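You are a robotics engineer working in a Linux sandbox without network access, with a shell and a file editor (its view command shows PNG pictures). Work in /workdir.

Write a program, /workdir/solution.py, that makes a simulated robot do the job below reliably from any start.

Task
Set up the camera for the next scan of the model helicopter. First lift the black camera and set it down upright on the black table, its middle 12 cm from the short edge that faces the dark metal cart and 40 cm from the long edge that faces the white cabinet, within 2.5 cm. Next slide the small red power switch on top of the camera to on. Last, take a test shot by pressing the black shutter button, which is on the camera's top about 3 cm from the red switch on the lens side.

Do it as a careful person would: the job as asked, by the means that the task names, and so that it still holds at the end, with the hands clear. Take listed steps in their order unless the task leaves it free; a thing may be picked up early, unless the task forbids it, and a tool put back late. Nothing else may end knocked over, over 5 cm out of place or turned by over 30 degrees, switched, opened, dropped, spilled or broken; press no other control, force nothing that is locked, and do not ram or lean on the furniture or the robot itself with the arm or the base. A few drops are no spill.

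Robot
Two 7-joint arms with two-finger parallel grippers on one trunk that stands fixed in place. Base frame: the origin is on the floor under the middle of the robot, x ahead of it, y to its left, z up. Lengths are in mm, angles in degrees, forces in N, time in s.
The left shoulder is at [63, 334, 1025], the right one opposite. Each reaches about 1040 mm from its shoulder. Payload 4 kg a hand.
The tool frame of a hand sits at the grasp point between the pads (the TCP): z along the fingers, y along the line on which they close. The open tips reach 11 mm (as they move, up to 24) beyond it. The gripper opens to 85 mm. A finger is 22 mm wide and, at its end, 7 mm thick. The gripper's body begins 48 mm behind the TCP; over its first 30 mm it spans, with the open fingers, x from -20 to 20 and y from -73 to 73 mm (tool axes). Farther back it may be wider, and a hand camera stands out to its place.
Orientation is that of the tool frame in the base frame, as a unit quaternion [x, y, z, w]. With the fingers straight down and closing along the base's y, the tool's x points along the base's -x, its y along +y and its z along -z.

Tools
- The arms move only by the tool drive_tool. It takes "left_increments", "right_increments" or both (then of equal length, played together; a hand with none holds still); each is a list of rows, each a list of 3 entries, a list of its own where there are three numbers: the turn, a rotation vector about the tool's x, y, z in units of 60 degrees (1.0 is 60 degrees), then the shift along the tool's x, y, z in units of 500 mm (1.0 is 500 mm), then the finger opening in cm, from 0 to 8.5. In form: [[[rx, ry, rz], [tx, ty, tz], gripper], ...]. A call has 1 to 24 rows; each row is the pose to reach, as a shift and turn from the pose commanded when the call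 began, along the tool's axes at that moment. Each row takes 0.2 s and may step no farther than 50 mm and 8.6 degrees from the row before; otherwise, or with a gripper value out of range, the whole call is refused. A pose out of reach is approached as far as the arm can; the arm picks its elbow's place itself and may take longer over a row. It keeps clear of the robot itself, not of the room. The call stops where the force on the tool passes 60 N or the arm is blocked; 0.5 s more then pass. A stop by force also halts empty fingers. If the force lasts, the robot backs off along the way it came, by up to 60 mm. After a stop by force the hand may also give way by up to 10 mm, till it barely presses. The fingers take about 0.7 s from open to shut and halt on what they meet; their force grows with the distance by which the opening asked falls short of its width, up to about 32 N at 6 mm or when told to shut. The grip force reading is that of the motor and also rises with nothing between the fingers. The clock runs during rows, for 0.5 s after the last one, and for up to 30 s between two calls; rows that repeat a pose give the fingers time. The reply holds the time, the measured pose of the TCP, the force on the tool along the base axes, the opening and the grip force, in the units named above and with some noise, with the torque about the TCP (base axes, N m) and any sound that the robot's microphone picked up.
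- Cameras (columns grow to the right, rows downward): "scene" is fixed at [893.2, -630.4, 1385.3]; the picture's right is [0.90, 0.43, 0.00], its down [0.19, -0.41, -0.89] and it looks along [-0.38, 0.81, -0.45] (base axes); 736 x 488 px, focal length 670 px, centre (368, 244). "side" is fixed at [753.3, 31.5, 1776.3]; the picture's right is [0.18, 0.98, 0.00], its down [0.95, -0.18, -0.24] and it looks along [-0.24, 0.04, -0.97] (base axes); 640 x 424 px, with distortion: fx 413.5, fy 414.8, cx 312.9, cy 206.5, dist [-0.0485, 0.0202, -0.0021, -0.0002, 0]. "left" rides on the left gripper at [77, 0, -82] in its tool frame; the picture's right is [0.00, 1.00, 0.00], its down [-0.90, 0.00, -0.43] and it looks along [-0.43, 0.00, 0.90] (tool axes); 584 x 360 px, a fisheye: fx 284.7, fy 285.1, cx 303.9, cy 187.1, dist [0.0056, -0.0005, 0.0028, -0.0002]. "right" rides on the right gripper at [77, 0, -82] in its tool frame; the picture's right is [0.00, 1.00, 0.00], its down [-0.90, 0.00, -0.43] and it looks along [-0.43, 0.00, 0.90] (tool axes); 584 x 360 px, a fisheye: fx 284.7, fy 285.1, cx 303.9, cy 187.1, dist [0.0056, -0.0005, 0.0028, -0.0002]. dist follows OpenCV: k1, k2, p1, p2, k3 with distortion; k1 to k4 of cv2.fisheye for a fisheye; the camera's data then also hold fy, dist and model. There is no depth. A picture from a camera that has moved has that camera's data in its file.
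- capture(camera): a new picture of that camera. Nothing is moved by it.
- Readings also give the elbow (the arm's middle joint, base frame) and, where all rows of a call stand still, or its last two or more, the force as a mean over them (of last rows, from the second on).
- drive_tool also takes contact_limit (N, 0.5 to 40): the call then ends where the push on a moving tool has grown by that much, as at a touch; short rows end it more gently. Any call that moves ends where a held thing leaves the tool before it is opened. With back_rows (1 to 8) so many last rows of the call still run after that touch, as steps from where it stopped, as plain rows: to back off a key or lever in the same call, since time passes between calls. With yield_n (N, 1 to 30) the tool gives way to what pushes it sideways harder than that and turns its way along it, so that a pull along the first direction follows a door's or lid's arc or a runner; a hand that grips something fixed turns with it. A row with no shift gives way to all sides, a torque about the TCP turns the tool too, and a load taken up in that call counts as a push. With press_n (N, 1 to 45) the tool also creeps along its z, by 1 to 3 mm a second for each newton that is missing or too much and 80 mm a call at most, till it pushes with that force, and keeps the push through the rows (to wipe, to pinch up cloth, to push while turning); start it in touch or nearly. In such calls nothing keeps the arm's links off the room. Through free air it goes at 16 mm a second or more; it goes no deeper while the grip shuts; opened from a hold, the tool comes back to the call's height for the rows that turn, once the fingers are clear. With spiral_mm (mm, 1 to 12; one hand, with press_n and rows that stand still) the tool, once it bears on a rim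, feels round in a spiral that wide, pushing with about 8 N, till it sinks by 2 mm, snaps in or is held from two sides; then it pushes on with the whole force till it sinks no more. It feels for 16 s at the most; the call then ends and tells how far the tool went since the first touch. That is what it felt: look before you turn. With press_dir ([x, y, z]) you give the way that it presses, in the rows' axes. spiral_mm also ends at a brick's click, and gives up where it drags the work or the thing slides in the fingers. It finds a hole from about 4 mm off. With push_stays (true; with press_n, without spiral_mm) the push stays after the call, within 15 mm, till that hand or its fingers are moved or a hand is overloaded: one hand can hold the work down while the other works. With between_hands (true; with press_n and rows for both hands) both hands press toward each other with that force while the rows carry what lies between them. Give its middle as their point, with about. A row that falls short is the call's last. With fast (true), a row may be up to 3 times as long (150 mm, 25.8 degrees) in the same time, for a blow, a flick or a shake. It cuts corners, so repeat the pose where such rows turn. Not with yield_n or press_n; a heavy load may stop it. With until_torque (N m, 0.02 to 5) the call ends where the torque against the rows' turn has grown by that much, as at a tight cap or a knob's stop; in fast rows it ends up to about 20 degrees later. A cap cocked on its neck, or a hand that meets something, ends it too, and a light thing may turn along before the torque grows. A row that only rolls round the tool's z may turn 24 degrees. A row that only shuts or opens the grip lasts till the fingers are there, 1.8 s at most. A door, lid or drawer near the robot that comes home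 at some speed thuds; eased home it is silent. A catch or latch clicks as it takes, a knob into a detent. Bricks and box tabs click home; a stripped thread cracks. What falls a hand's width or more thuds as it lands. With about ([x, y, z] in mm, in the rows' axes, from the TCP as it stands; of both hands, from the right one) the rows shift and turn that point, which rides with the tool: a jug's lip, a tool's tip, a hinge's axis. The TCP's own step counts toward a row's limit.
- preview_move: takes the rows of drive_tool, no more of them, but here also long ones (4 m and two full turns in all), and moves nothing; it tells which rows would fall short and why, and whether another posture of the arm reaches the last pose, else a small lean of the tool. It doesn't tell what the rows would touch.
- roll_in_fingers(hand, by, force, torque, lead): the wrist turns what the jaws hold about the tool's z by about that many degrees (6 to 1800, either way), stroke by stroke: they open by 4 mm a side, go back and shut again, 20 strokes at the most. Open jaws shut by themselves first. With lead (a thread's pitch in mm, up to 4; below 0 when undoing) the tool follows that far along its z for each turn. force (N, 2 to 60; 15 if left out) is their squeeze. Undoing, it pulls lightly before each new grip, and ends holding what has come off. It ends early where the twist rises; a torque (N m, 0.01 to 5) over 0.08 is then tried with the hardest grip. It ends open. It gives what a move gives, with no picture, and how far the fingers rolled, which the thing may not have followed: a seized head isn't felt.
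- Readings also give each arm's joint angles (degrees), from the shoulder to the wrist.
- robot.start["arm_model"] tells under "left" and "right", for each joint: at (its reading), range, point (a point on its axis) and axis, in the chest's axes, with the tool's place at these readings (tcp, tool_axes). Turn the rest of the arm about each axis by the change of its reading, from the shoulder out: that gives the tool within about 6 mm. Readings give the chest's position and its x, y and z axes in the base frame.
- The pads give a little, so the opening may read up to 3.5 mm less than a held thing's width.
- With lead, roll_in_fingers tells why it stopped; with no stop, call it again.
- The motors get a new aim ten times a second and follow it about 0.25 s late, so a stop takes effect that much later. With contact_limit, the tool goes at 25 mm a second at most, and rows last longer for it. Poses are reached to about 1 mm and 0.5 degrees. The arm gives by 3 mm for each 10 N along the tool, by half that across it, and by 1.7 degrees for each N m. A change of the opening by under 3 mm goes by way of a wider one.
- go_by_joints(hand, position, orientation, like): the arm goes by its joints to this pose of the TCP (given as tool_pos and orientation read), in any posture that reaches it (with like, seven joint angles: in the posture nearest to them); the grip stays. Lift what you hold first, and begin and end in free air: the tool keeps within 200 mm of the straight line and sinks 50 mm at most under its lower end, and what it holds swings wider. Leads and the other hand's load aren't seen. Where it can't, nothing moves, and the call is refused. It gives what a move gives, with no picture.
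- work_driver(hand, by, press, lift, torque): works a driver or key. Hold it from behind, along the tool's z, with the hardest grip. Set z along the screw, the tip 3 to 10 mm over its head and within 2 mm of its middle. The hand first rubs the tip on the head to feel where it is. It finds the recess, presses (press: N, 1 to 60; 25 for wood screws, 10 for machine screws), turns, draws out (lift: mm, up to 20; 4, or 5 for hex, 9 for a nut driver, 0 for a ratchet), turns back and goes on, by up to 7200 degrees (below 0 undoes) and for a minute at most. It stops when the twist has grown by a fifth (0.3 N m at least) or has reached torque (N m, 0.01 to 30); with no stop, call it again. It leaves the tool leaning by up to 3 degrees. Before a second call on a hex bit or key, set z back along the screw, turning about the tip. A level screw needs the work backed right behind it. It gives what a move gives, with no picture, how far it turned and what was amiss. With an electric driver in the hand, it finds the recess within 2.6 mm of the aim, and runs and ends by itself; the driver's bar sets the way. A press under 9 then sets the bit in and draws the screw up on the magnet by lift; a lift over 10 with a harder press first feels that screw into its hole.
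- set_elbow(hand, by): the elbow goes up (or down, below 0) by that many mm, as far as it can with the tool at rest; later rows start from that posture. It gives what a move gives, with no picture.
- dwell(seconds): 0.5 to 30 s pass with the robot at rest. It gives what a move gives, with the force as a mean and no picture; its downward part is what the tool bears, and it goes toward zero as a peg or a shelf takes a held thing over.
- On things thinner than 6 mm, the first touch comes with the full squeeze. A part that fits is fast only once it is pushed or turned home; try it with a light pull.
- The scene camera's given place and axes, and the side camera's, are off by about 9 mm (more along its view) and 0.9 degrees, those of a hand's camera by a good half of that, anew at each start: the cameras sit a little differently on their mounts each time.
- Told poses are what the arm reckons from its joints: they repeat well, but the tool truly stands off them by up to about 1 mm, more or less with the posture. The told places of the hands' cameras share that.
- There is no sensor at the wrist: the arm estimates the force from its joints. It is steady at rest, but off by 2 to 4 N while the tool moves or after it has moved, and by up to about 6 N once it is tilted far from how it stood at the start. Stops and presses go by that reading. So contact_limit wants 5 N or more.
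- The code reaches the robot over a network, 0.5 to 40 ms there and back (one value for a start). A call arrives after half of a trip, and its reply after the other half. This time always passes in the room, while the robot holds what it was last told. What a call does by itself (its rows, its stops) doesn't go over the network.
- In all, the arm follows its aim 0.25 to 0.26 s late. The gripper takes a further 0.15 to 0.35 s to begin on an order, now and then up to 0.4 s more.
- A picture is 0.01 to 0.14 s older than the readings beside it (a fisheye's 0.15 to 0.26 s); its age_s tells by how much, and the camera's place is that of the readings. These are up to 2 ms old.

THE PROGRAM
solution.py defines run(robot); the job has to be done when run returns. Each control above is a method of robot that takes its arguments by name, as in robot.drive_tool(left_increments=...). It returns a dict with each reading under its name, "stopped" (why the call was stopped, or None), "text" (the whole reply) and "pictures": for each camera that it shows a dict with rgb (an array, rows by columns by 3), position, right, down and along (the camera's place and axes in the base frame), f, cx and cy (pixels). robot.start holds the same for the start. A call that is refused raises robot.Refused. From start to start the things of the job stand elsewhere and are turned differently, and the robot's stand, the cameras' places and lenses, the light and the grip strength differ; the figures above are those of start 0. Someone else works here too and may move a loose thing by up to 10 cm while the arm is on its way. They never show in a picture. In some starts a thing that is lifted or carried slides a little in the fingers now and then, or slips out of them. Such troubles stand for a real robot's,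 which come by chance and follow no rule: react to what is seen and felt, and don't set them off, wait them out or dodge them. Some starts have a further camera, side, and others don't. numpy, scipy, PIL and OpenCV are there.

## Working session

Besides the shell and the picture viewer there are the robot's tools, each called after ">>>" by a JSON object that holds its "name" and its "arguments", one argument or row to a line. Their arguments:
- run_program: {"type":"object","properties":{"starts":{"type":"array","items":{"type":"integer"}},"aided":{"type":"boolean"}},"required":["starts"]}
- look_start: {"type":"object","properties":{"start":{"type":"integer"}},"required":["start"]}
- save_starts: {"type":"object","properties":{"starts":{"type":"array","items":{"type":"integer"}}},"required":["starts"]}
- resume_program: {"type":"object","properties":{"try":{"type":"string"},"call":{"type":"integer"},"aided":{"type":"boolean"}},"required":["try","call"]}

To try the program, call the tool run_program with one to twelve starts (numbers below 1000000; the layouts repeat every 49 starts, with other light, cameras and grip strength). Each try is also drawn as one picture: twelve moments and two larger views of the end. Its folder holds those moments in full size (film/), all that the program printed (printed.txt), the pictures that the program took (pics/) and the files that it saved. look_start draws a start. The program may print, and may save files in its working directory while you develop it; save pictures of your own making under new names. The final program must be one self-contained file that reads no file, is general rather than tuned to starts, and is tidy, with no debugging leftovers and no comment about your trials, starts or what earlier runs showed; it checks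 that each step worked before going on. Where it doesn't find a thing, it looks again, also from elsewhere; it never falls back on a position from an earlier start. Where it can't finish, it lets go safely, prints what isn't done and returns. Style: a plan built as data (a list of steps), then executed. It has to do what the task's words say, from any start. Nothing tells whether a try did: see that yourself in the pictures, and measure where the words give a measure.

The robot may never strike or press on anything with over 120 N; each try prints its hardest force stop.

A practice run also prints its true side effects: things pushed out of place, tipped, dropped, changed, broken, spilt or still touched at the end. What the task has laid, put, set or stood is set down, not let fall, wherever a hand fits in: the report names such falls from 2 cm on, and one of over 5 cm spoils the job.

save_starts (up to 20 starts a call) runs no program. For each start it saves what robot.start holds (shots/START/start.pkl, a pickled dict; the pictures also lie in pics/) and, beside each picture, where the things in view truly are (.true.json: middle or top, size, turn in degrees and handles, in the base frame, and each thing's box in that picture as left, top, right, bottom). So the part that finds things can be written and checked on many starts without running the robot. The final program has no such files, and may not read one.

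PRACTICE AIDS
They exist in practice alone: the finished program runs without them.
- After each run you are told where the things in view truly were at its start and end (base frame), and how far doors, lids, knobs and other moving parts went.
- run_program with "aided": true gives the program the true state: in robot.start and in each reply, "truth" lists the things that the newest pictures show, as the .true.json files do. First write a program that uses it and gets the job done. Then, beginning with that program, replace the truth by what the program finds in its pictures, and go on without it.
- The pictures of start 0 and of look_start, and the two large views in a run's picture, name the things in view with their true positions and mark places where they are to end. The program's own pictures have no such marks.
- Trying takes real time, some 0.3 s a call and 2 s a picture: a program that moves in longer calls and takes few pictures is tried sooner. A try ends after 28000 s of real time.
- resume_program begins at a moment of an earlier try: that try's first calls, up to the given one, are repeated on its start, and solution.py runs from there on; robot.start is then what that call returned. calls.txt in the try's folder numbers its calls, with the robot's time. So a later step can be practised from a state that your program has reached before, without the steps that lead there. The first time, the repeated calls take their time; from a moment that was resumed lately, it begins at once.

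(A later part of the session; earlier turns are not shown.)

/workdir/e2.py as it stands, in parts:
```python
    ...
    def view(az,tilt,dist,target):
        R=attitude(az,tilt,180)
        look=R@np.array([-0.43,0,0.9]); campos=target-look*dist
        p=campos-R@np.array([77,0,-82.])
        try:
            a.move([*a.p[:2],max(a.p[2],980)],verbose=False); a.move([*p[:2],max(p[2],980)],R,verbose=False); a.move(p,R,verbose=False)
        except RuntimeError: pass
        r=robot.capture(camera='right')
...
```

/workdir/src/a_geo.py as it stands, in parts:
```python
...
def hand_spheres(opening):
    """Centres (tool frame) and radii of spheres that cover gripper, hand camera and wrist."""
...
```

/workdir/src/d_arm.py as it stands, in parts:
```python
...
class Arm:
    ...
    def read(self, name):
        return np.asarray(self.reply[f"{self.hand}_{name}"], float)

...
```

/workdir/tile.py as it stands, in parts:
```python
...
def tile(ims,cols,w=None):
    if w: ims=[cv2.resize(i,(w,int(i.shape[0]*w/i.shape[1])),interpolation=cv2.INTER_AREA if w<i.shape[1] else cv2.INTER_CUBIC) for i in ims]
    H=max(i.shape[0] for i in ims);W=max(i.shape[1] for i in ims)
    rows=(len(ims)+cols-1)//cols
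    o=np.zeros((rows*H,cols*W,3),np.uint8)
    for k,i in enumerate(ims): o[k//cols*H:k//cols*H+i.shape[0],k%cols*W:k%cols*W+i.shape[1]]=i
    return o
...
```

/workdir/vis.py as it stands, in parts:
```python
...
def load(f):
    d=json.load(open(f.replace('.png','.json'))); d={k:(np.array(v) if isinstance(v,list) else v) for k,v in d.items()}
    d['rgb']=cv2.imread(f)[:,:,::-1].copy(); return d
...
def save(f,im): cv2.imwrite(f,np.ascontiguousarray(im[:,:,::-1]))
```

```bash
cd /workdir; cat src/f_job.py src/z_aided.py src/y_log.py; cat vis.py
```

```text
# ---------------------------------------------------------------- the job

# Places of the TCP in the table's frame, each with the azimuth and tilt of the fingers.
TABLE_VIEWS = [((150, 70, 290), -135, 0), ((120, 70, 270), -45, 10), ((90, 50, 270), 45, 0)]
BLADE_VIEWS = [((220, -80, 270), 70, 70), ((330, -70, 270), 55, 68), ((130, -60, 265), 55, 72)]
CAMERA_VIEWS = [((130, 70, 270), 20, 20), ((260, 80, 270), 35, 35), ((380, 80, 270), 45, 50),
                ((100, 150, 290), -30, 10), ((220, 30, 330), 70, 30)]


class Job:
    """What is known of the room, and the steps that act on it."""

    def __init__(self, robot):
        self.robot = robot
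        self.arm = Arm(robot, "right")
        self.eye = Eye(robot)
        self.room = None
        self.camera = None
        self.switch = 0.0
        self.lifted = False
        self.way_back = []

    # -- looking

    def free_air_boxes(self):
        unseen = self.room.table.boxes([(0, 600, -50, 330, 0, 190)])
        return np.r_[self.room.all_boxes, self.camera.boxes(CAMERA_PARTS) if self.camera else unseen]

    def go_to_view(self, place, azimuth, tilt):
        pose = Pose(self.room.table.point(place), attitude(self.room.table.yaw + azimuth, tilt))
        boxes = self.free_air_boxes()
        legs, _ = posture_path([pose], [0], boxes, self.arm.joints)
        return legs is not None and self.arm.travel(*legs[0], boxes)

    def sight_camera(self):
        """Looks for the camera from where the hand is. Tells whether it is seen."""
        found = self.eye.find_camera(self.eye.picture(self.arm), self.room.table)
        if found:
            self.camera, self.switch = found
        return found is not None

    def search_camera(self):
        if self.sight_camera():
            return True
        self.camera = None
        self.arm.set_fingers(85)
        return any(self.go_to_view(*view) and self.sight_camera() for view in CAMERA_VIEWS)

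    # -- getting to the camera and away from it

    def approach(self, way_in, opening):
        """Follows a way in up to its last stop before the camera, as long as the camera stays where it was."""
        planned = self.camera
        self.arm.set_fingers(opening)
        if not self.arm.travel(*way_in[0], self.free_air_boxes()):
            return False
        for index, leg in enumerate(way_in[:-1]):
            self.way_back = way_in[:index][::-1]
            if index and not self.arm.reach(*leg):
                return False
            seen = self.sight_camera()
            if self.camera.distance(planned) > 8 or abs(wrap(self.camera.yaw - planned.yaw)) > 7:
                print("The camera is not where it was seen before.")
                return False
        self.way_back = way_in[-2::-1]
        return seen

    def withdraw(self, look=None):
        """Leaves the camera by the way laid out for that, with a look at it from the first stop."""
        legs, self.way_back = self.way_back, []
        seen = False
        for index, (pose, joints) in enumerate(legs):
            if index == 0 or not self.arm.reach(pose, joints):
                self.arm.glide(pose, step=15)
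            if look is not None and not seen:
                self.arm.set_fingers(look)
                seen = self.sight_camera()
        return seen

    # -- handling the camera

    def holding(self):
        return self.arm.opening == 0 and abs(self.arm.width - HUMP_WIDTH) < 4

    def set_down(self, grip):
        """Lowers the held camera until the table bears it, and lets go."""
        floor = grip.pose(self.camera).p[2]
        for _ in range(3):
            pose = self.arm.pose
            self.arm.glide(pose.shifted((floor - 5 - pose.p[2]) * UP), step=2.5, contact_limit=9)
            if self.arm.pose.p[2] < floor + 4 or pose.p[2] - self.arm.pose.p[2] < 3:
                break
        self.arm.set_fingers(grip.opening)

    def carry(self, move):
        """Picks the camera up and takes it along the move; on a mishap it is let go where it is."""
        grip, arm = move.grip, self.arm
        if not arm.glide(grip.pose(self.camera), step=10, contact_limit=8):
            print("The fingers met something on their way in.")
            return
        arm.set_fingers(0)
        if not self.holding():
            print("The fingers did not close on the viewfinder hump.")
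            arm.set_fingers(grip.opening)
            return
        lift = move.carry[0][0].p[2] - move.way_in[-1][0].p[2]
        arrived = arm.glide(grip.pose(self.camera, lift), step=6) and self.holding() and all(
            arm.reach(*leg) and self.holding() for leg in move.carry[1:])
        if self.holding():
            self.set_down(grip)
            self.lifted = True
        else:
            print("The camera slipped out of the fingers.")
            arm.set_fingers(grip.opening)
        self.camera = grip.camera(arm.pose)
        if arrived:
            self.way_back = move.way_out[1:]
        else:
            poses = way_out(arm.pose, self.camera, grip.opening, self.room)[1] or [arm.pose, arm.pose.shifted(120 * UP)]
            self.way_back = [(pose, arm.joints) for pose in poses[1:]]

    def nudge(self, move):
        self.arm.glide(move.grip.pose(self.camera), step=10, contact_limit=8)
        if not self.arm.reply["stopped"]:
            self.arm.glide(*(pose for pose, _ in move.carry[1:-1]), step=6, contact_limit=15)
            self.arm.glide(self.arm.pose.shifted(move.carry[-1][0].p - move.carry[-2][0].p), step=6)
            self.way_back = move.way_out[1:]
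        self.camera = move.target

    # -- the steps; each tells whether its aim is seen or heard to be met

    def park_left_arm(self):
        left, swing = Arm(self.robot, "left"), turn("z", 45)
        shoulder = SHOULDER * [1, -1, 1]
        parked = Pose(shoulder + swing @ (left.pose.p - shoulder), swing @ left.pose.R)
        left.glide(parked)
        self.arm.reply = left.reply
        return np.linalg.norm(left.pose.p - parked.p) < 30

    def at_goal(self, tolerance):
        return self.camera.distance(self.room.goal(0)) < tolerance

    def place_camera(self):
        if not self.search_camera():
            return False
        for _ in range(10):
            facing = abs(wrap(self.camera.yaw - self.room.table.yaw - np.mean(GOAL_YAWS))) < 25
            if self.lifted and facing and self.at_goal(9):
                return True
            move = plan_next_move(self.camera, self.room, self.arm.joints)
            if move is None:
                return False
            if self.approach(move.way_in, max(move.grip.opening, 60)):
                if isinstance(move.grip, Nudge):
                    self.arm.set_fingers(0)
                    self.nudge(move)
                else:
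                    self.carry(move)
            if not self.withdraw(look=max(move.grip.opening, 60)) and not self.search_camera():
                return False
        return False

    def reach_control(self, stroke):
        """Brings the shut fingers before a control of the camera. Returns the poses of the stroke, or None."""
        options = []
        for skew, tilt in product((0, 12, 24), (68, 58)):
            poses = stroke(self.camera, skew, tilt)
            clear, retreat = way_out(poses[0], self.camera, LOOK_OPENING, self.room)
            clear = min(clear, hand_gap(poses, 0, self.room.obstacles))
            if clear >= MARGINS[-1]:
                way = retreat[::-1] + poses[1:]
                legs, worst = posture_path(way, [0] * len(way), self.room.all_boxes, self.arm.joints)
                if legs:
                    options.append((min(clear, 25) - 3 * worst - skew / 6 + tilt / 5, skew, tilt, legs[:len(retreat)]))
        if not options:
            return None
        _, skew, tilt, way_in = max(options, key=lambda option: option[0])
        if not self.approach(way_in, LOOK_OPENING):
            return None
        self.arm.set_fingers(0)
        poses = stroke(self.camera, skew, tilt)
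        return poses if self.arm.glide(poses[0], step=8, contact_limit=7) else None

    def switch_on(self):
        stroke = self.reach_control(switch_stroke)
        clicked = False
        if stroke:
            for pose in between(*stroke, 2, 8)[3:]:
                went = self.arm.glide(pose, step=2, contact_limit=8)
                clicked = self.arm.clicked
                if clicked or not went:
                    break
            self.arm.glide(stroke[0], step=8)
        seen = self.withdraw(look=LOOK_OPENING) or self.search_camera()
        return seen and self.switch > SWITCH_TRAVEL * 0.6

    def press_shutter(self):
        stroke = self.reach_control(button_stroke)
        clicked = False
        if stroke:
            self.arm.glide(stroke[1], step=1, contact_limit=6)
            clicked = self.arm.clicked
            self.arm.glide(stroke[0], step=8)
        self.withdraw(look=LOOK_OPENING) or self.search_camera()
        return clicked

    def check_result(self):
        self.arm.set_fingers(85)
        seen = self.go_to_view(*CAMERA_VIEWS[2]) and self.search_camera()
        return seen and self.at_goal(18) and self.switch > SWITCH_TRAVEL * 0.6

    def let_go(self):
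        self.withdraw()


LOOK_OPENING = 60.0


def finger_stroke(camera, skew, tilt, across, places):
    """Poses that bring a point of the shut fingertips' lowest edge to places in the camera's frame."""
    axes = attitude(camera.yaw + 90 + skew, tilt)
    return [Pose(camera.point(place) - axes @ [-11, across, fingertip(0)], axes) for place in places]


def switch_stroke(camera, skew, tilt):
    x, y, _ = SWITCH_OFF
    return finger_stroke(camera, skew, tilt, 8, [(x - 18, y - 1, DECK + 3.5), (x + 6, y - 1, DECK + 3.5)])


def button_stroke(camera, skew, tilt):
    return finger_stroke(camera, skew, tilt, 0, [BUTTON + [0, -1.5, 9], BUTTON + [0, -1.5, -6]])


class Step(NamedTuple):
    aim: str
    act: str
    tries: int


PLAN = [
    Step("move the left arm out of the way", "park_left_arm", 1),
    Step("measure the table", "survey_table", 2),
    Step("find the helicopter's rotor blade", "survey_helicopter", 2),
    Step("lift the camera and set it down at its place", "place_camera", 2),
    Step("slide the power switch to on", "switch_on", 4),
    Step("press the shutter button", "press_shutter", 4),
    Step("clear the hand and check the result", "check_result", 2),
]


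def run(robot):
    job = Job(robot)
    for index, step in enumerate(PLAN):
        if not any(getattr(job, step.act)() for _ in range(step.tries)):
            job.let_go()
            print("Not done: " + "; ".join(rest.aim for rest in PLAN[index:]) + ".")
            return
        print(f"Done: {step.aim}.")
import json
np.set_printoptions(precision=1, suppress=True, linewidth=200)
def _things(r): return {t['name']:t for t in r['truth']}
def _campose(T):
    A=[];B=[]
    for n,uv in (('camera',(0,0)),('mode dial',(-41.2,53.9)),('shutter button',(-17.1,-21.2)),('battery lid latch',(-20.6,-75.2)),('lens flap',(75.3,14.2)),('zoom ring',(25.2,14.2))):
        if n in T: A.append(uv);B.append(T[n]['centre'][:2])
    if len(A)<3: return None
    A=np.array(A,float);B=np.array(B,float); a=A-A.mean(0);b=B-B.mean(0)
    yaw=np.degrees(np.arctan2((a[:,0]*b[:,1]-a[:,1]*b[:,0]).sum(),(a*b).sum()))
    return Spot(*(B.mean(0)-turn('z',yaw)[:2,:2]@A.mean(0)),yaw)
class Room:
    def __init__(s,table): s.table=table; s.blade=table.spot(298,157,63); s.obstacles=s.boxes(False); s.all_boxes=s.boxes()
    def stands_on_table(s,spot): return s.table.local(spot.origin)[:2].min()>45
    def goal(s,yaw): return s.table.spot(432,116,yaw)
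    def boxes(s,table=True):
        b=[s.blade.boxes(BLADE_PARTS),s.table.boxes([(150,670,278,640,0,48),(120,780,330,640,0,280)])]
        if table: b+=[s.table.boxes([(0,835,0,1970,-40,0),(-500,1000,-1500,-540,-750,320)]),Spot(0,0,0).boxes([(-200,60,-120,700,-750,1200)])]
        return np.vstack(b)
class Eye:
    def __init__(s,robot): s.robot=robot; s.log=[]
    def picture(s,arm):
        arm.reply=s.robot.dwell(seconds=0.5); r=s.robot.capture(camera='right'); T=_things(r); c=_campose(T)
        s.log.append(dict(camera=c and list(map(float,c)),switch=T.get('camera power switch',{}).get('now'),tool=list(arm.read('tool_pos')),quat=list(arm.read('orientation')),width=arm.width,pos=list(map(float,r['pictures']['right']['position']))))
        json.dump(s.log,open('looks.json','w')); return T
    def find_camera(s,T,table):
        c=_campose(T)
        if c is None or 'camera power switch' not in T: return None
        return c,T['camera power switch']['now']
def _st(s):
    top=_things(s.robot.start)['black table']['top']; s.room=Room(Spot(top[0]-417.5,top[1]-985,0))
    for v in TABLE_VIEWS: print('view',s.go_to_view(*v)); s.sight_camera()
    return True
def _sh(s):
    for v in BLADE_VIEWS: print('view',s.go_to_view(*v)); s.sight_camera()
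    s.go_to_view(*CAMERA_VIEWS[0])
    return True
Job.survey_table=_st; Job.survey_helicopter=_sh
np.set_printoptions(precision=1, suppress=True, linewidth=200)
_logf=open('log.txt','w')
def LOG(*a): print(*a,file=_logf,flush=True)
def _wrap(name):
    f=getattr(Arm,name)
    def g(s,*a,**k):
        r=f(s,*a,**k); P=s.pose; tgt=[x for x in a if isinstance(x,Pose)]
        ex=[l for l in s.reply['text'].split('\n') if not l.startswith(('left_','right_','chest','time')) and 'joints allow' not in l]
        LOG('t%.1f'%s.reply['time'],name,r,P.p,'err',(P.p-tgt[-1].p) if tgt else '','F',s.read('wrist_force'),'w',s.width,'q',s.joints.round(),('dq %.0f'%np.abs(s.joints-a[1]).max()) if name=='reach' else '',ex or '')
        return r
    setattr(Arm,name,g)
_wrap('glide'); _wrap('reach')
_pn=plan_next_move
def plan_next_move(c,room,q):
    m=_pn(c,room,q); msg=('MOVE from',room.table.local(c.origin)[:2],round(c.yaw),m and (tuple(m.grip),room.table.local(m.target.origin)[:2],round(m.target.yaw),len(m.carry),round(m.carry[0][0].p[2]-m.way_in[-1][0].p[2])))
    print(*msg); LOG(*msg); return m
_sc=Job.sight_camera
def _sc2(s):
    r=_sc(s); LOG('sight',r,s.camera and np.array(s.camera),s.switch); return r
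Job.sight_camera=_sc2
import numpy as np, cv2, json
np.set_printoptions(precision=1, suppress=True, linewidth=200)
def load(f):
    d=json.load(open(f.replace('.png','.json'))); d={k:(np.array(v) if isinstance(v,list) else v) for k,v in d.items()}
    d['rgb']=cv2.imread(f)[:,:,::-1].copy(); return d
def axes(c): return np.array([c['right'],c['down'],c['along']],float)
def project(c,P):
    q=(np.asarray(P,float)-c['position'])@axes(c).T
    x,y,z=q[...,0],q[...,1],q[...,2]; k=c.get('dist'); m=c.get('model')
    if m=='fisheye':
        r=np.hypot(x,y)+1e-9; t=np.arctan2(r,z); t2=t*t
        s=t*(1+t2*(k[0]+t2*(k[1]+t2*(k[2]+t2*k[3]))))/r; x,y=x*s,y*s
    else:
        x,y=x/z,y/z
        if k is not None:
            r2=x*x+y*y; s=1+r2*(k[0]+r2*(k[1]+r2*k[4]))
            x,y=x*s+2*k[2]*x*y+k[3]*(r2+2*x*x),y*s+k[2]*(r2+2*y*y)+2*k[3]*x*y
    return np.stack([c['cx']+c['f']*x,c['cy']+c.get('fy',c['f'])*y],-1)
def ray(c,px):
    px=np.asarray(px,float); x=(px[...,0]-c['cx'])/c['f']; y=(px[...,1]-c['cy'])/c.get('fy',c['f']); k=c.get('dist'); m=c.get('model')
    if m=='fisheye':
        r=np.hypot(x,y)+1e-9; t=r.copy()
        for _ in range(6): t2=t*t; t=r/(1+t2*(k[0]+t2*(k[1]+t2*(k[2]+t2*k[3]))))
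        d=np.stack([x/r*np.sin(t),y/r*np.sin(t),np.cos(t)],-1)
    else:
        if k is not None:
            x0,y0=x,y
            for _ in range(8):
                r2=x*x+y*y; s=1+r2*(k[0]+r2*(k[1]+r2*k[4]))
                x,y=(x0-2*k[2]*x*y-k[3]*(r2+2*x*x))/s,(y0-k[2]*(r2+2*y*y)-2*k[3]*x*y)/s
        d=np.stack([x,y,np.ones_like(x)],-1); d/=np.linalg.norm(d,axis=-1,keepdims=True)
    return d@axes(c)
def onz(c,px,z):
    d=ray(c,px); return c['position']+d*((z-c['position'][2])/d[...,2])[...,None]
def tri(obs):
    A=np.zeros((3,3));b=np.zeros(3)
    for c,px in obs:
        d=ray(c,px); M=np.eye(3)-np.outer(d,d); A+=M; b+=M@c['position']
    P=np.linalg.solve(A,b); return P,[np.linalg.norm(project(c,P)-px).round(1) for c,px in obs]
def ortho(c,o,ex,ey,xr,yr,res):
    xs=np.arange(xr[0],xr[1],res); ys=np.arange(yr[0],yr[1],res)
    P=np.asarray(o,float)+xs[None,:,None]*np.asarray(ex,float)+ys[:,None,None]*np.asarray(ey,float)
    m=project(c,P).astype(np.float32)
    return cv2.remap(c['rgb'],m[...,0],m[...,1],cv2.INTER_CUBIC)
def grid(im,xr,yr,res,step,lab=2):
    im=np.ascontiguousarray(im); o=im.copy()
    for x in range(int(np.ceil(xr[0]/step))*step,int(xr[1]),step):
        X=int(round((x-xr[0])/res)); cv2.line(o,(X,0),(X,im.shape[0]),(0,255,255),1)
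    for y in range(int(np.ceil(yr[0]/step))*step,int(yr[1]),step):
        Y=int(round((y-yr[0])/res)); cv2.line(o,(0,Y),(im.shape[1],Y),(0,255,255),1)
    o=cv2.addWeighted(o,0.25,im,0.75,0)
    for x in range(int(np.ceil(xr[0]/step/lab))*step*lab,int(xr[1]),step*lab): cv2.putText(o,str(x),(int((x-xr[0])/res)-10,12),0,0.4,(255,255,0),1)
    for y in range(int(np.ceil(yr[0]/step/lab))*step*lab,int(yr[1]),step*lab): cv2.putText(o,str(y),(0,int((y-yr[0])/res)+4),0,0.4,(255,255,0),1)
    return o
def gam(im,g=0.55): return (255*(im/255.)**g).astype(np.uint8)
def save(f,im): cv2.imwrite(f,np.ascontiguousarray(im[:,:,::-1]))
```

```bash
cd /workdir; ls runs/014_start1 runs/014_start1/pics | head -80; cat runs/014_start1/printed.txt; ls shots/0 shots/0/pics; cat tile.py; ls v | head -80
```

```text
runs/014_start1:
calls.txt
film
film.png
log.txt
looks.json
pics
printed.txt
solution.py

runs/014_start1/pics:
000_left.json
000_left.png
000_right.json
000_right.png
000_scene.json
000_scene.png
000_side.json
000_side.png
010_right.json
010_right.png
015_right.json
015_right.png
020_right.json
020_right.png
028_right.json
028_right.png
031_right.json
031_right.png
036_right.json
036_right.png
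041_right.json
041_right.png
051_right.json
051_right.png
054_right.json
054_right.png
058_right.json
058_right.png
079_right.json
079_right.png
089_right.json
089_right.png
092_right.json
092_right.png
096_right.json
096_right.png
113_right.json
113_right.png
120_right.json
120_right.png
123_right.json
123_right.png
127_right.json
127_right.png
136_right.json
136_right.png
144_right.json
144_right.png
Done: move the left arm out of the way.
view True
view True
view True
Done: measure the table.
view True
view True
view True
Done: find the helicopter's rotor blade.
MOVE from [251.6 140. ] -79 ((1, 78), array([432., 116.]), -41, 10, 18)
Done: lift the camera and set it down at its place.
Done: slide the power switch to on.
Done: press the shutter button.
Done: clear the hand and check the result.
shots/0:
pics
start.pkl

shots/0/pics:
000_left.json
000_left.png
000_left.true.json
000_right.json
000_right.png
000_right.true.json
000_scene.json
000_scene.png
000_scene.true.json
000_side.json
000_side.png
000_side.true.json
import cv2,numpy as np,sys
def tile(ims,cols,w=None):
    if w: ims=[cv2.resize(i,(w,int(i.shape[0]*w/i.shape[1])),interpolation=cv2.INTER_AREA if w<i.shape[1] else cv2.INTER_CUBIC) for i in ims]
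    H=max(i.shape[0] for i in ims);W=max(i.shape[1] for i in ims)
    rows=(len(ims)+cols-1)//cols
    o=np.zeros((rows*H,cols*W,3),np.uint8)
    for k,i in enumerate(ims): o[k//cols*H:k//cols*H+i.shape[0],k%cols*W:k%cols*W+i.shape[1]]=i
    return o
if __name__=='__main__':
    out,cols,w=sys.argv[1],int(sys.argv[2]),int(sys.argv[3])
    ims=[]
    for f in sys.argv[4:]:
        i=cv2.imread(f)
        if i is None: continue
        cv2.putText(i,f.replace('/pics','').replace('shots/','').replace('runs/','')[-40:],(5,18),0,0.6,(0,255,0),2); ims.append(i)
    cv2.imwrite(out,tile(ims,cols,w))
a.png
b.png
r1.txt
r2.txt
t.png
```

```bash
cd /workdir; python3 tile.py v/t1.png 4 480 $(ls runs/014_start1/pics/*right.png | head -24); python3 -c "
import json;d=json.load(open('shots/0/pics/000_right.true.json'));print(json.dumps(d)[:3500])"
```

```text
{"time_s": 0.0, "things": [{"name": "camera", "centre": [659.0, 47.0, 804.0], "size": [140.0, 134.0, 108.0], "yaw": 72.0, "tilt": 0, "foot_top_z": [750.0, 858.0], "box": [387, 205, 477, 283]}, {"name": "black table", "top": [818.0, 885.0, 750.0], "size": [1930.0, 795.0], "yaw": -90.0}, {"name": "camera power switch", "centre": [602.0, 42.0, 843.0], "handles": [[602.0, 42.0, 844.0]], "moves": "slides", "axis": [0.95, -0.3, 0.0], "now": 0.0, "shut_open": [0.0, 10.0], "box": [434, 238, 443, 246]}, {"name": "shutter button", "centre": [636.0, 32.0, 839.0], "handles": [[636.0, 32.0, 841.0]], "moves": "slides", "axis": [0.0, 0.0, -1.0], "now": -0.0, "shut_open": [0.0, 2.0]}, {"name": "battery lid", "centre": [617.0, 5.0, 827.0], "handles": [[646.0, -4.0, 829.0]], "moves": "turns", "axis": [-0.3, -0.95, 0.0], "pivot": [588.0, 15.0, 812.0], "now": -0.0, "shut_open": [0.0, 110.0], "box": [393, 224, 430, 256]}, {"name": "battery lid latch",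 "centre": [616.0, -19.0, 806.0], "handles": [[612.0, -23.0, 799.0]], "moves": "slides", "axis": [-0.95, 0.3, 0.0], "now": 0.0, "shut_open": [0.0, 14.0], "box": [390, 228, 404, 252]}, {"name": "lens flap", "centre": [735.0, 37.0, 900.0], "handles": [[735.0, 37.0, 936.0]], "moves": "turns", "axis": [-0.3, -0.95, 0.0], "pivot": [730.0, 39.0, 853.0], "now": 170.0, "shut_open": [0.0, 170.0]}, {"name": "mode dial", "centre": [636.0, 111.0, 844.0], "handles": [[636.0, 111.0, 845.0]], "moves": "turns", "axis": [0.0, 0.0, 1.0], "pivot": [636.0, 111.0, 840.0], "now": 0.0, "shut_open": [0.0, 120.0], "box": [461, 248, 475, 264]}]}
```

View /workdir/v/t1.png

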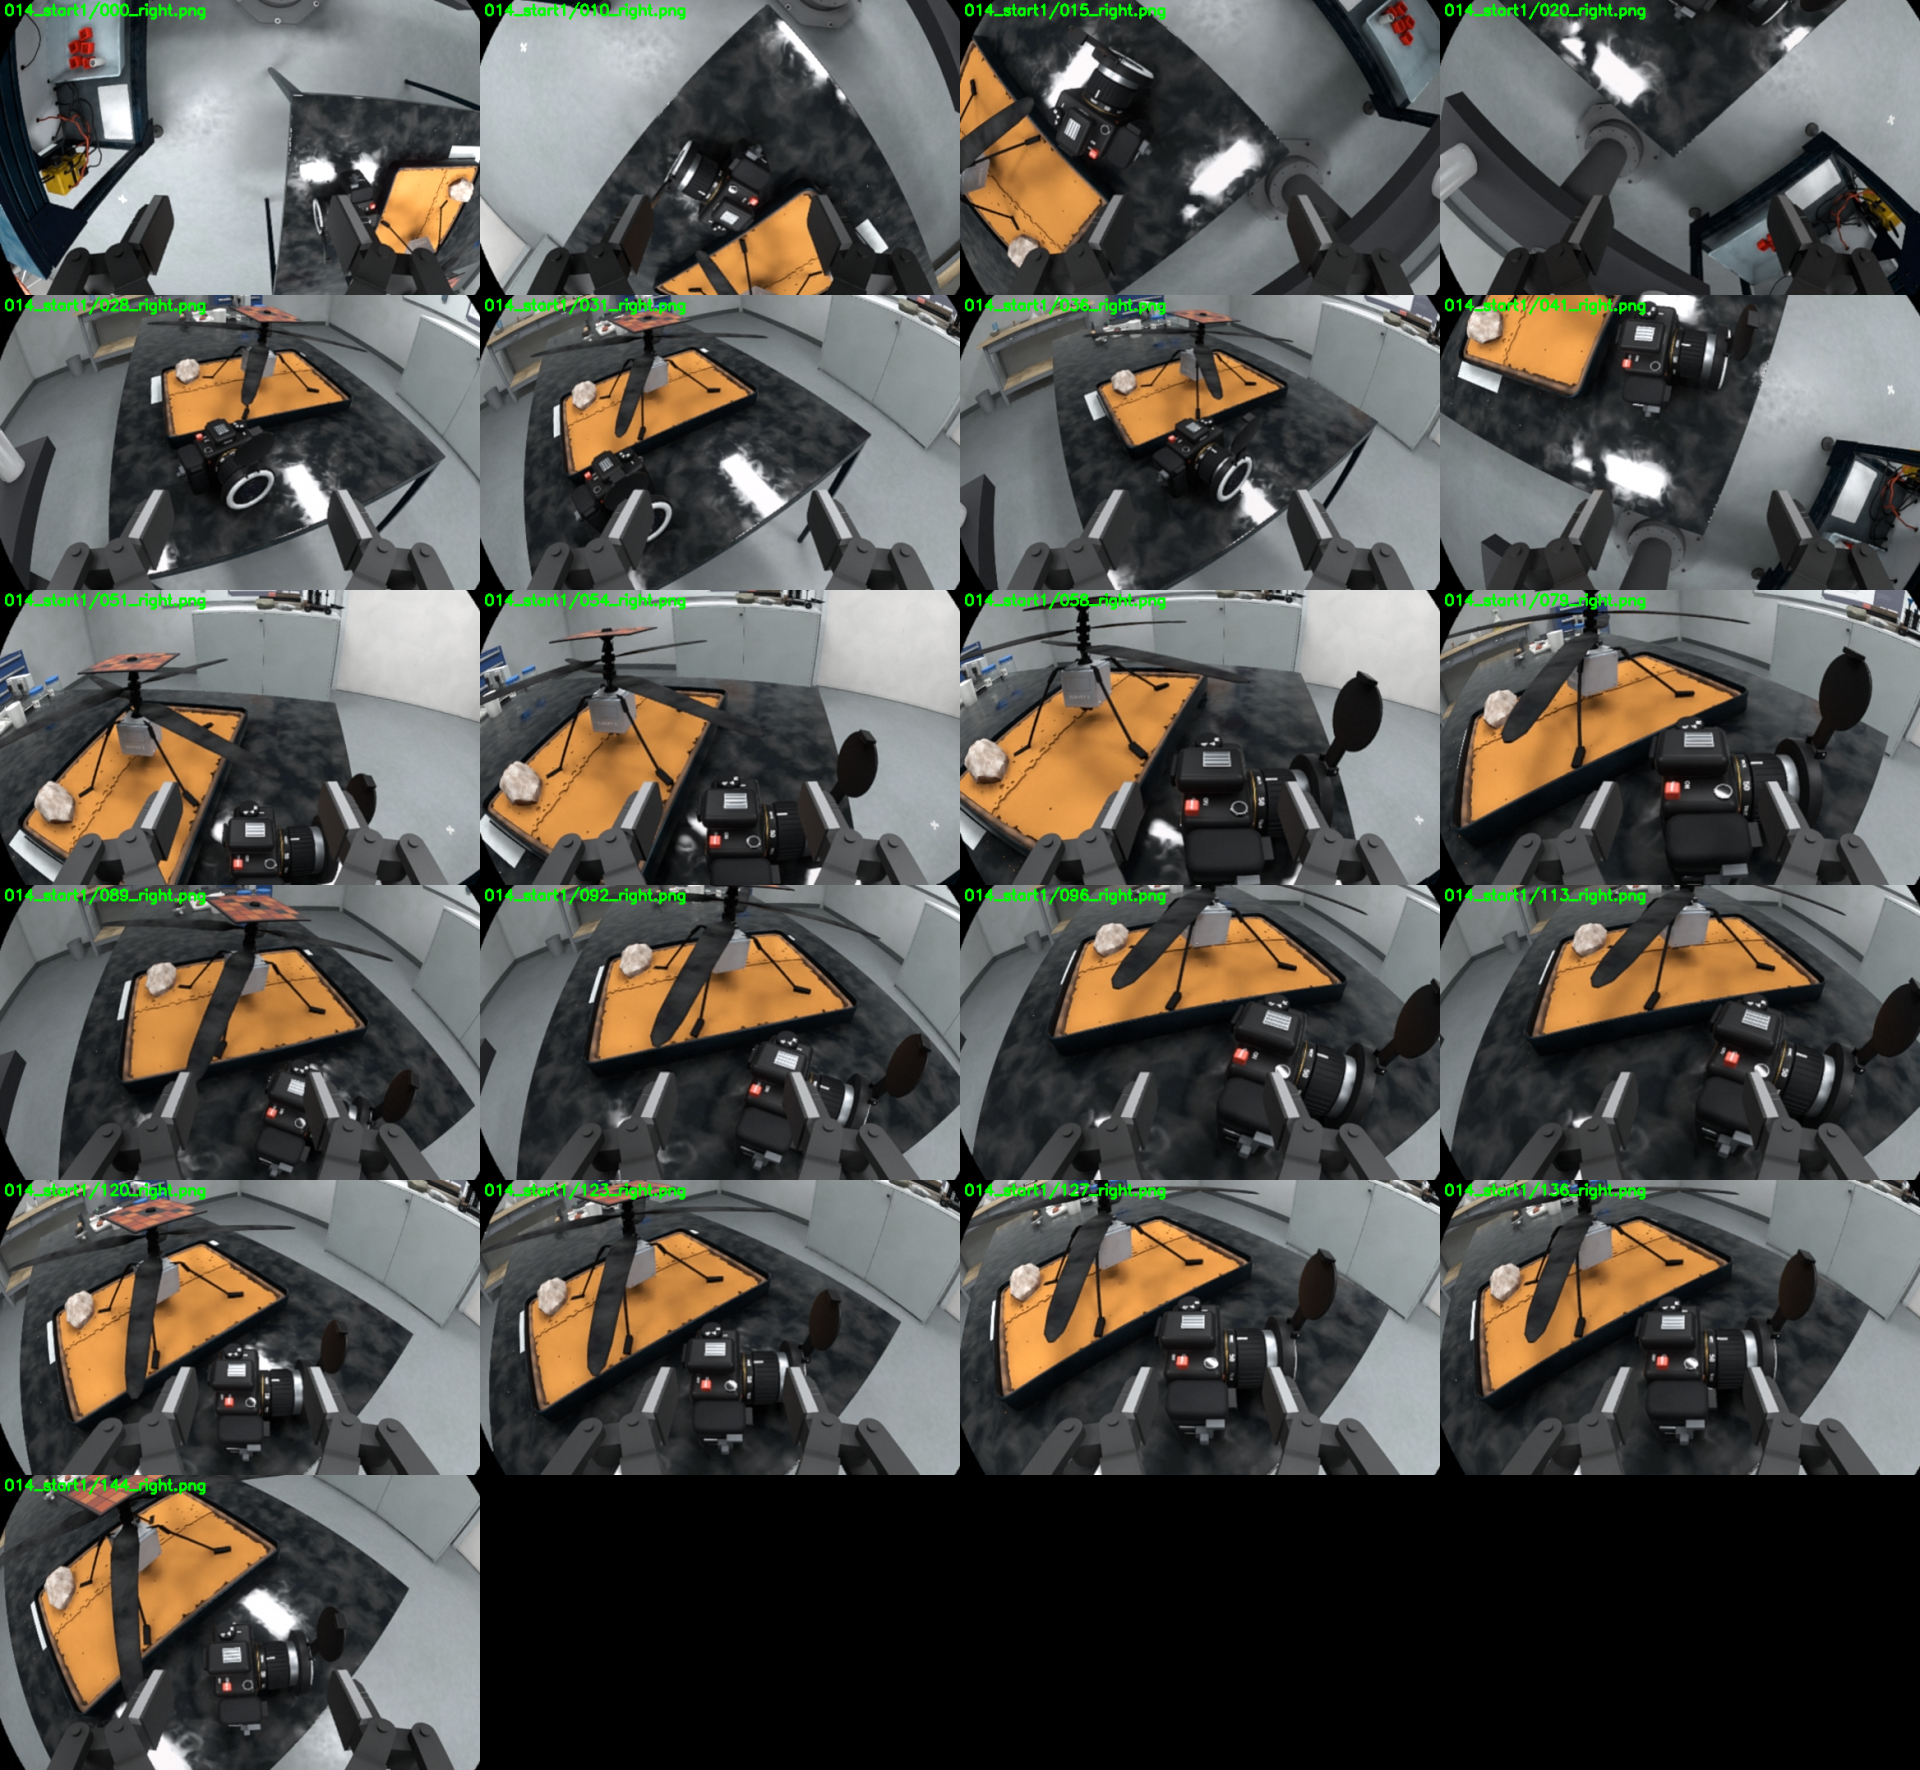

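```bash
cd /workdir; cat > src/head.py <<'E'
from functools import lru_cache
from itertools import product
from typing import NamedTuple

import cv2
import numpy as np
from scipy.ndimage import gaussian_filter1d, map_coordinates
from scipy.optimize import least_squares, minimize
from scipy.spatial.transform import Rotation

TABLE_HEIGHT = 750.0
E
cat > src/e1_picture.py <<'E'
# ---------------------------------------------------------------- pictures

class View(NamedTuple):
    """Where a fisheye camera is, and its lens."""
    position: np.ndarray
    axes: np.ndarray  # rows: right, down, along
    focal: np.ndarray
    centre: np.ndarray
    distortion: np.ndarray

    def remounted(self, error):
        """The view put right by the camera's shift (mm) and turn (degrees) on its mount."""
        return self._replace(position=self.position + error[:3] @ self.axes,
                             axes=Rotation.from_rotvec(error[3:], degrees=True).as_matrix() @ self.axes)

    def stretch(self, angle):
        return np.polyval([*self.distortion[::-1], 1], angle ** 2)

    def project(self, points):
        local = (points - self.position) @ self.axes.T
        off_axis = np.hypot(local[..., 0], local[..., 1]) + 1e-9
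        angle = np.arctan2(off_axis, local[..., 2])
        scale = angle * self.stretch(np.minimum(angle, 1.4)) / off_axis
        return self.centre + self.focal * local[..., :2] * scale[..., None]

    def locate(self, pixels, height):
        """Where the rays of the pixels meet the level at a height over the table."""
        flat = (pixels - self.centre) / self.focal
        radius = np.linalg.norm(flat, axis=-1, keepdims=True) + 1e-9
        angle = radius / self.stretch(radius / self.stretch(radius))
        ray = np.concatenate([flat / radius * np.sin(angle), np.cos(angle)], -1) @ self.axes
        return self.position + ray * (TABLE_HEIGHT + height - self.position[2]) / np.minimum(ray[..., 2:], -1e-3)


class Picture:
    """A hand camera's picture as maps of brightness and colour, blank (NaN) where the fingers are."""

    def __init__(self, data, arm):
        self.view = View(np.asarray(data["position"], float),
                         np.array([data["right"], data["down"], data["along"]], float),
                         np.array([data["f"], data["fy"]]), np.array([data["cx"], data["cy"]]),
                         np.asarray(data["dist"], float))
        self.tool, self.opening = arm.pose, min(arm.width, 85)
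        rgb = np.asarray(data["rgb"], np.float32) + 4
        neutral = (rgb.min(2) > 0.65 * rgb.max(2)) & (rgb.min(2) > 50) & (rgb.max(2) < 235)
        if neutral.sum() > 500:
            white = np.median(rgb[neutral] / rgb[neutral].mean(1, keepdims=True), axis=0)
            rgb /= white
        self.rgb = rgb
        self.put_right(np.zeros(6))

    def put_right(self, error):
        self.seen_from = self.view.remounted(error)
        shown = np.ones(self.rgb.shape[:2], np.uint8)
        centres, radii = hand_spheres(self.opening)
        fingers = centres[:, 2] > -75
        centres = self.tool.p + centres[fingers] @ self.tool.R.T
        sizes = self.view.focal[0] * radii[fingers] / np.linalg.norm(centres - self.seen_from.position, axis=1)
        for pixel, size in zip(self.seen_from.project(centres), sizes):
            cv2.circle(shown, pixel.round().astype(int).tolist(), int(size) + 1, 0, -1)
        self.shown = shown
E
cat > dv.py <<'E'
# offline harness
import numpy as np, json, cv2, pickle, glob, os, re
def build(*parts):
    g={}
    for p in parts: exec(compile(open(f'/workdir/src/{p}.py').read(),p,'exec'),g)
    return g
np.set_printoptions(precision=1, suppress=True, linewidth=200)
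import vis
from scipy.spatial.transform import Rotation as Rot
class FakeArm:
    def __init__(s,G,p,q,w): s.pose=G['Pose'](np.array(p,float),Rot.from_quat(q).as_matrix()); s.width=w
def start_pics(G,n):
    st=pickle.load(open(f'shots/{n}/start.pkl','rb'))
    return [G['Picture'](st['pictures'][h],FakeArm(G,st[h+'_tool_pos'],st[h+'_orientation'],st[h+'_gripper_width'])) for h in ('right','left')]
def true_table(n):
    for f in glob.glob(f'shots/{n%49}/pics/*.true.json'):
        for t in json.load(open(f))['things']:
            if t['name']=='black table': return t['top'][0]-417.5,t['top'][1]-985
def run_pics(G,run):
    L=json.load(open(f'{run}/looks.json')); F=[f for f in sorted(glob.glob(f'{run}/pics/*_right.png')) if '000_' not in f]
    out=[]
    for f in F:
        d=vis.load(f); k=int(np.argmin([np.linalg.norm(np.array(l['pos'])-d['position'])+0.01*abs(i-len(out)) for i,l in enumerate(L)])); l=L[k]
        p=G['Picture'](d,FakeArm(G,l['tool'],l['quat'],l['width'])); p.file=f; p.truth=l; p.raw=d['rgb']; out.append(p)
    return out
E
python3 - <<'E'
from dv import *
import tile
G=build('head','a_geo','b_things','e1_picture')
P=run_pics(G,'runs/014_start1')+run_pics(G,'runs/014_start16')
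print(len(P))
ims=[]
for p in [P[1],P[8],P[12],P[22],P[30],P[-2]]:
    im=p.raw.copy(); cs,_=cv2.findContours(1-p.shown,cv2.RETR_LIST,cv2.CHAIN_APPROX_NONE); cv2.drawContours(im,cs,-1,(0,255,0),1); ims.append(im)
vis.save('v/a.png',tile.tile(ims,3))
E
python3 tile.py v/b.png 6 320 $(for i in $(seq 0 29); do echo shots/$i/pics/000_right.png; done)
```

```text
48
```

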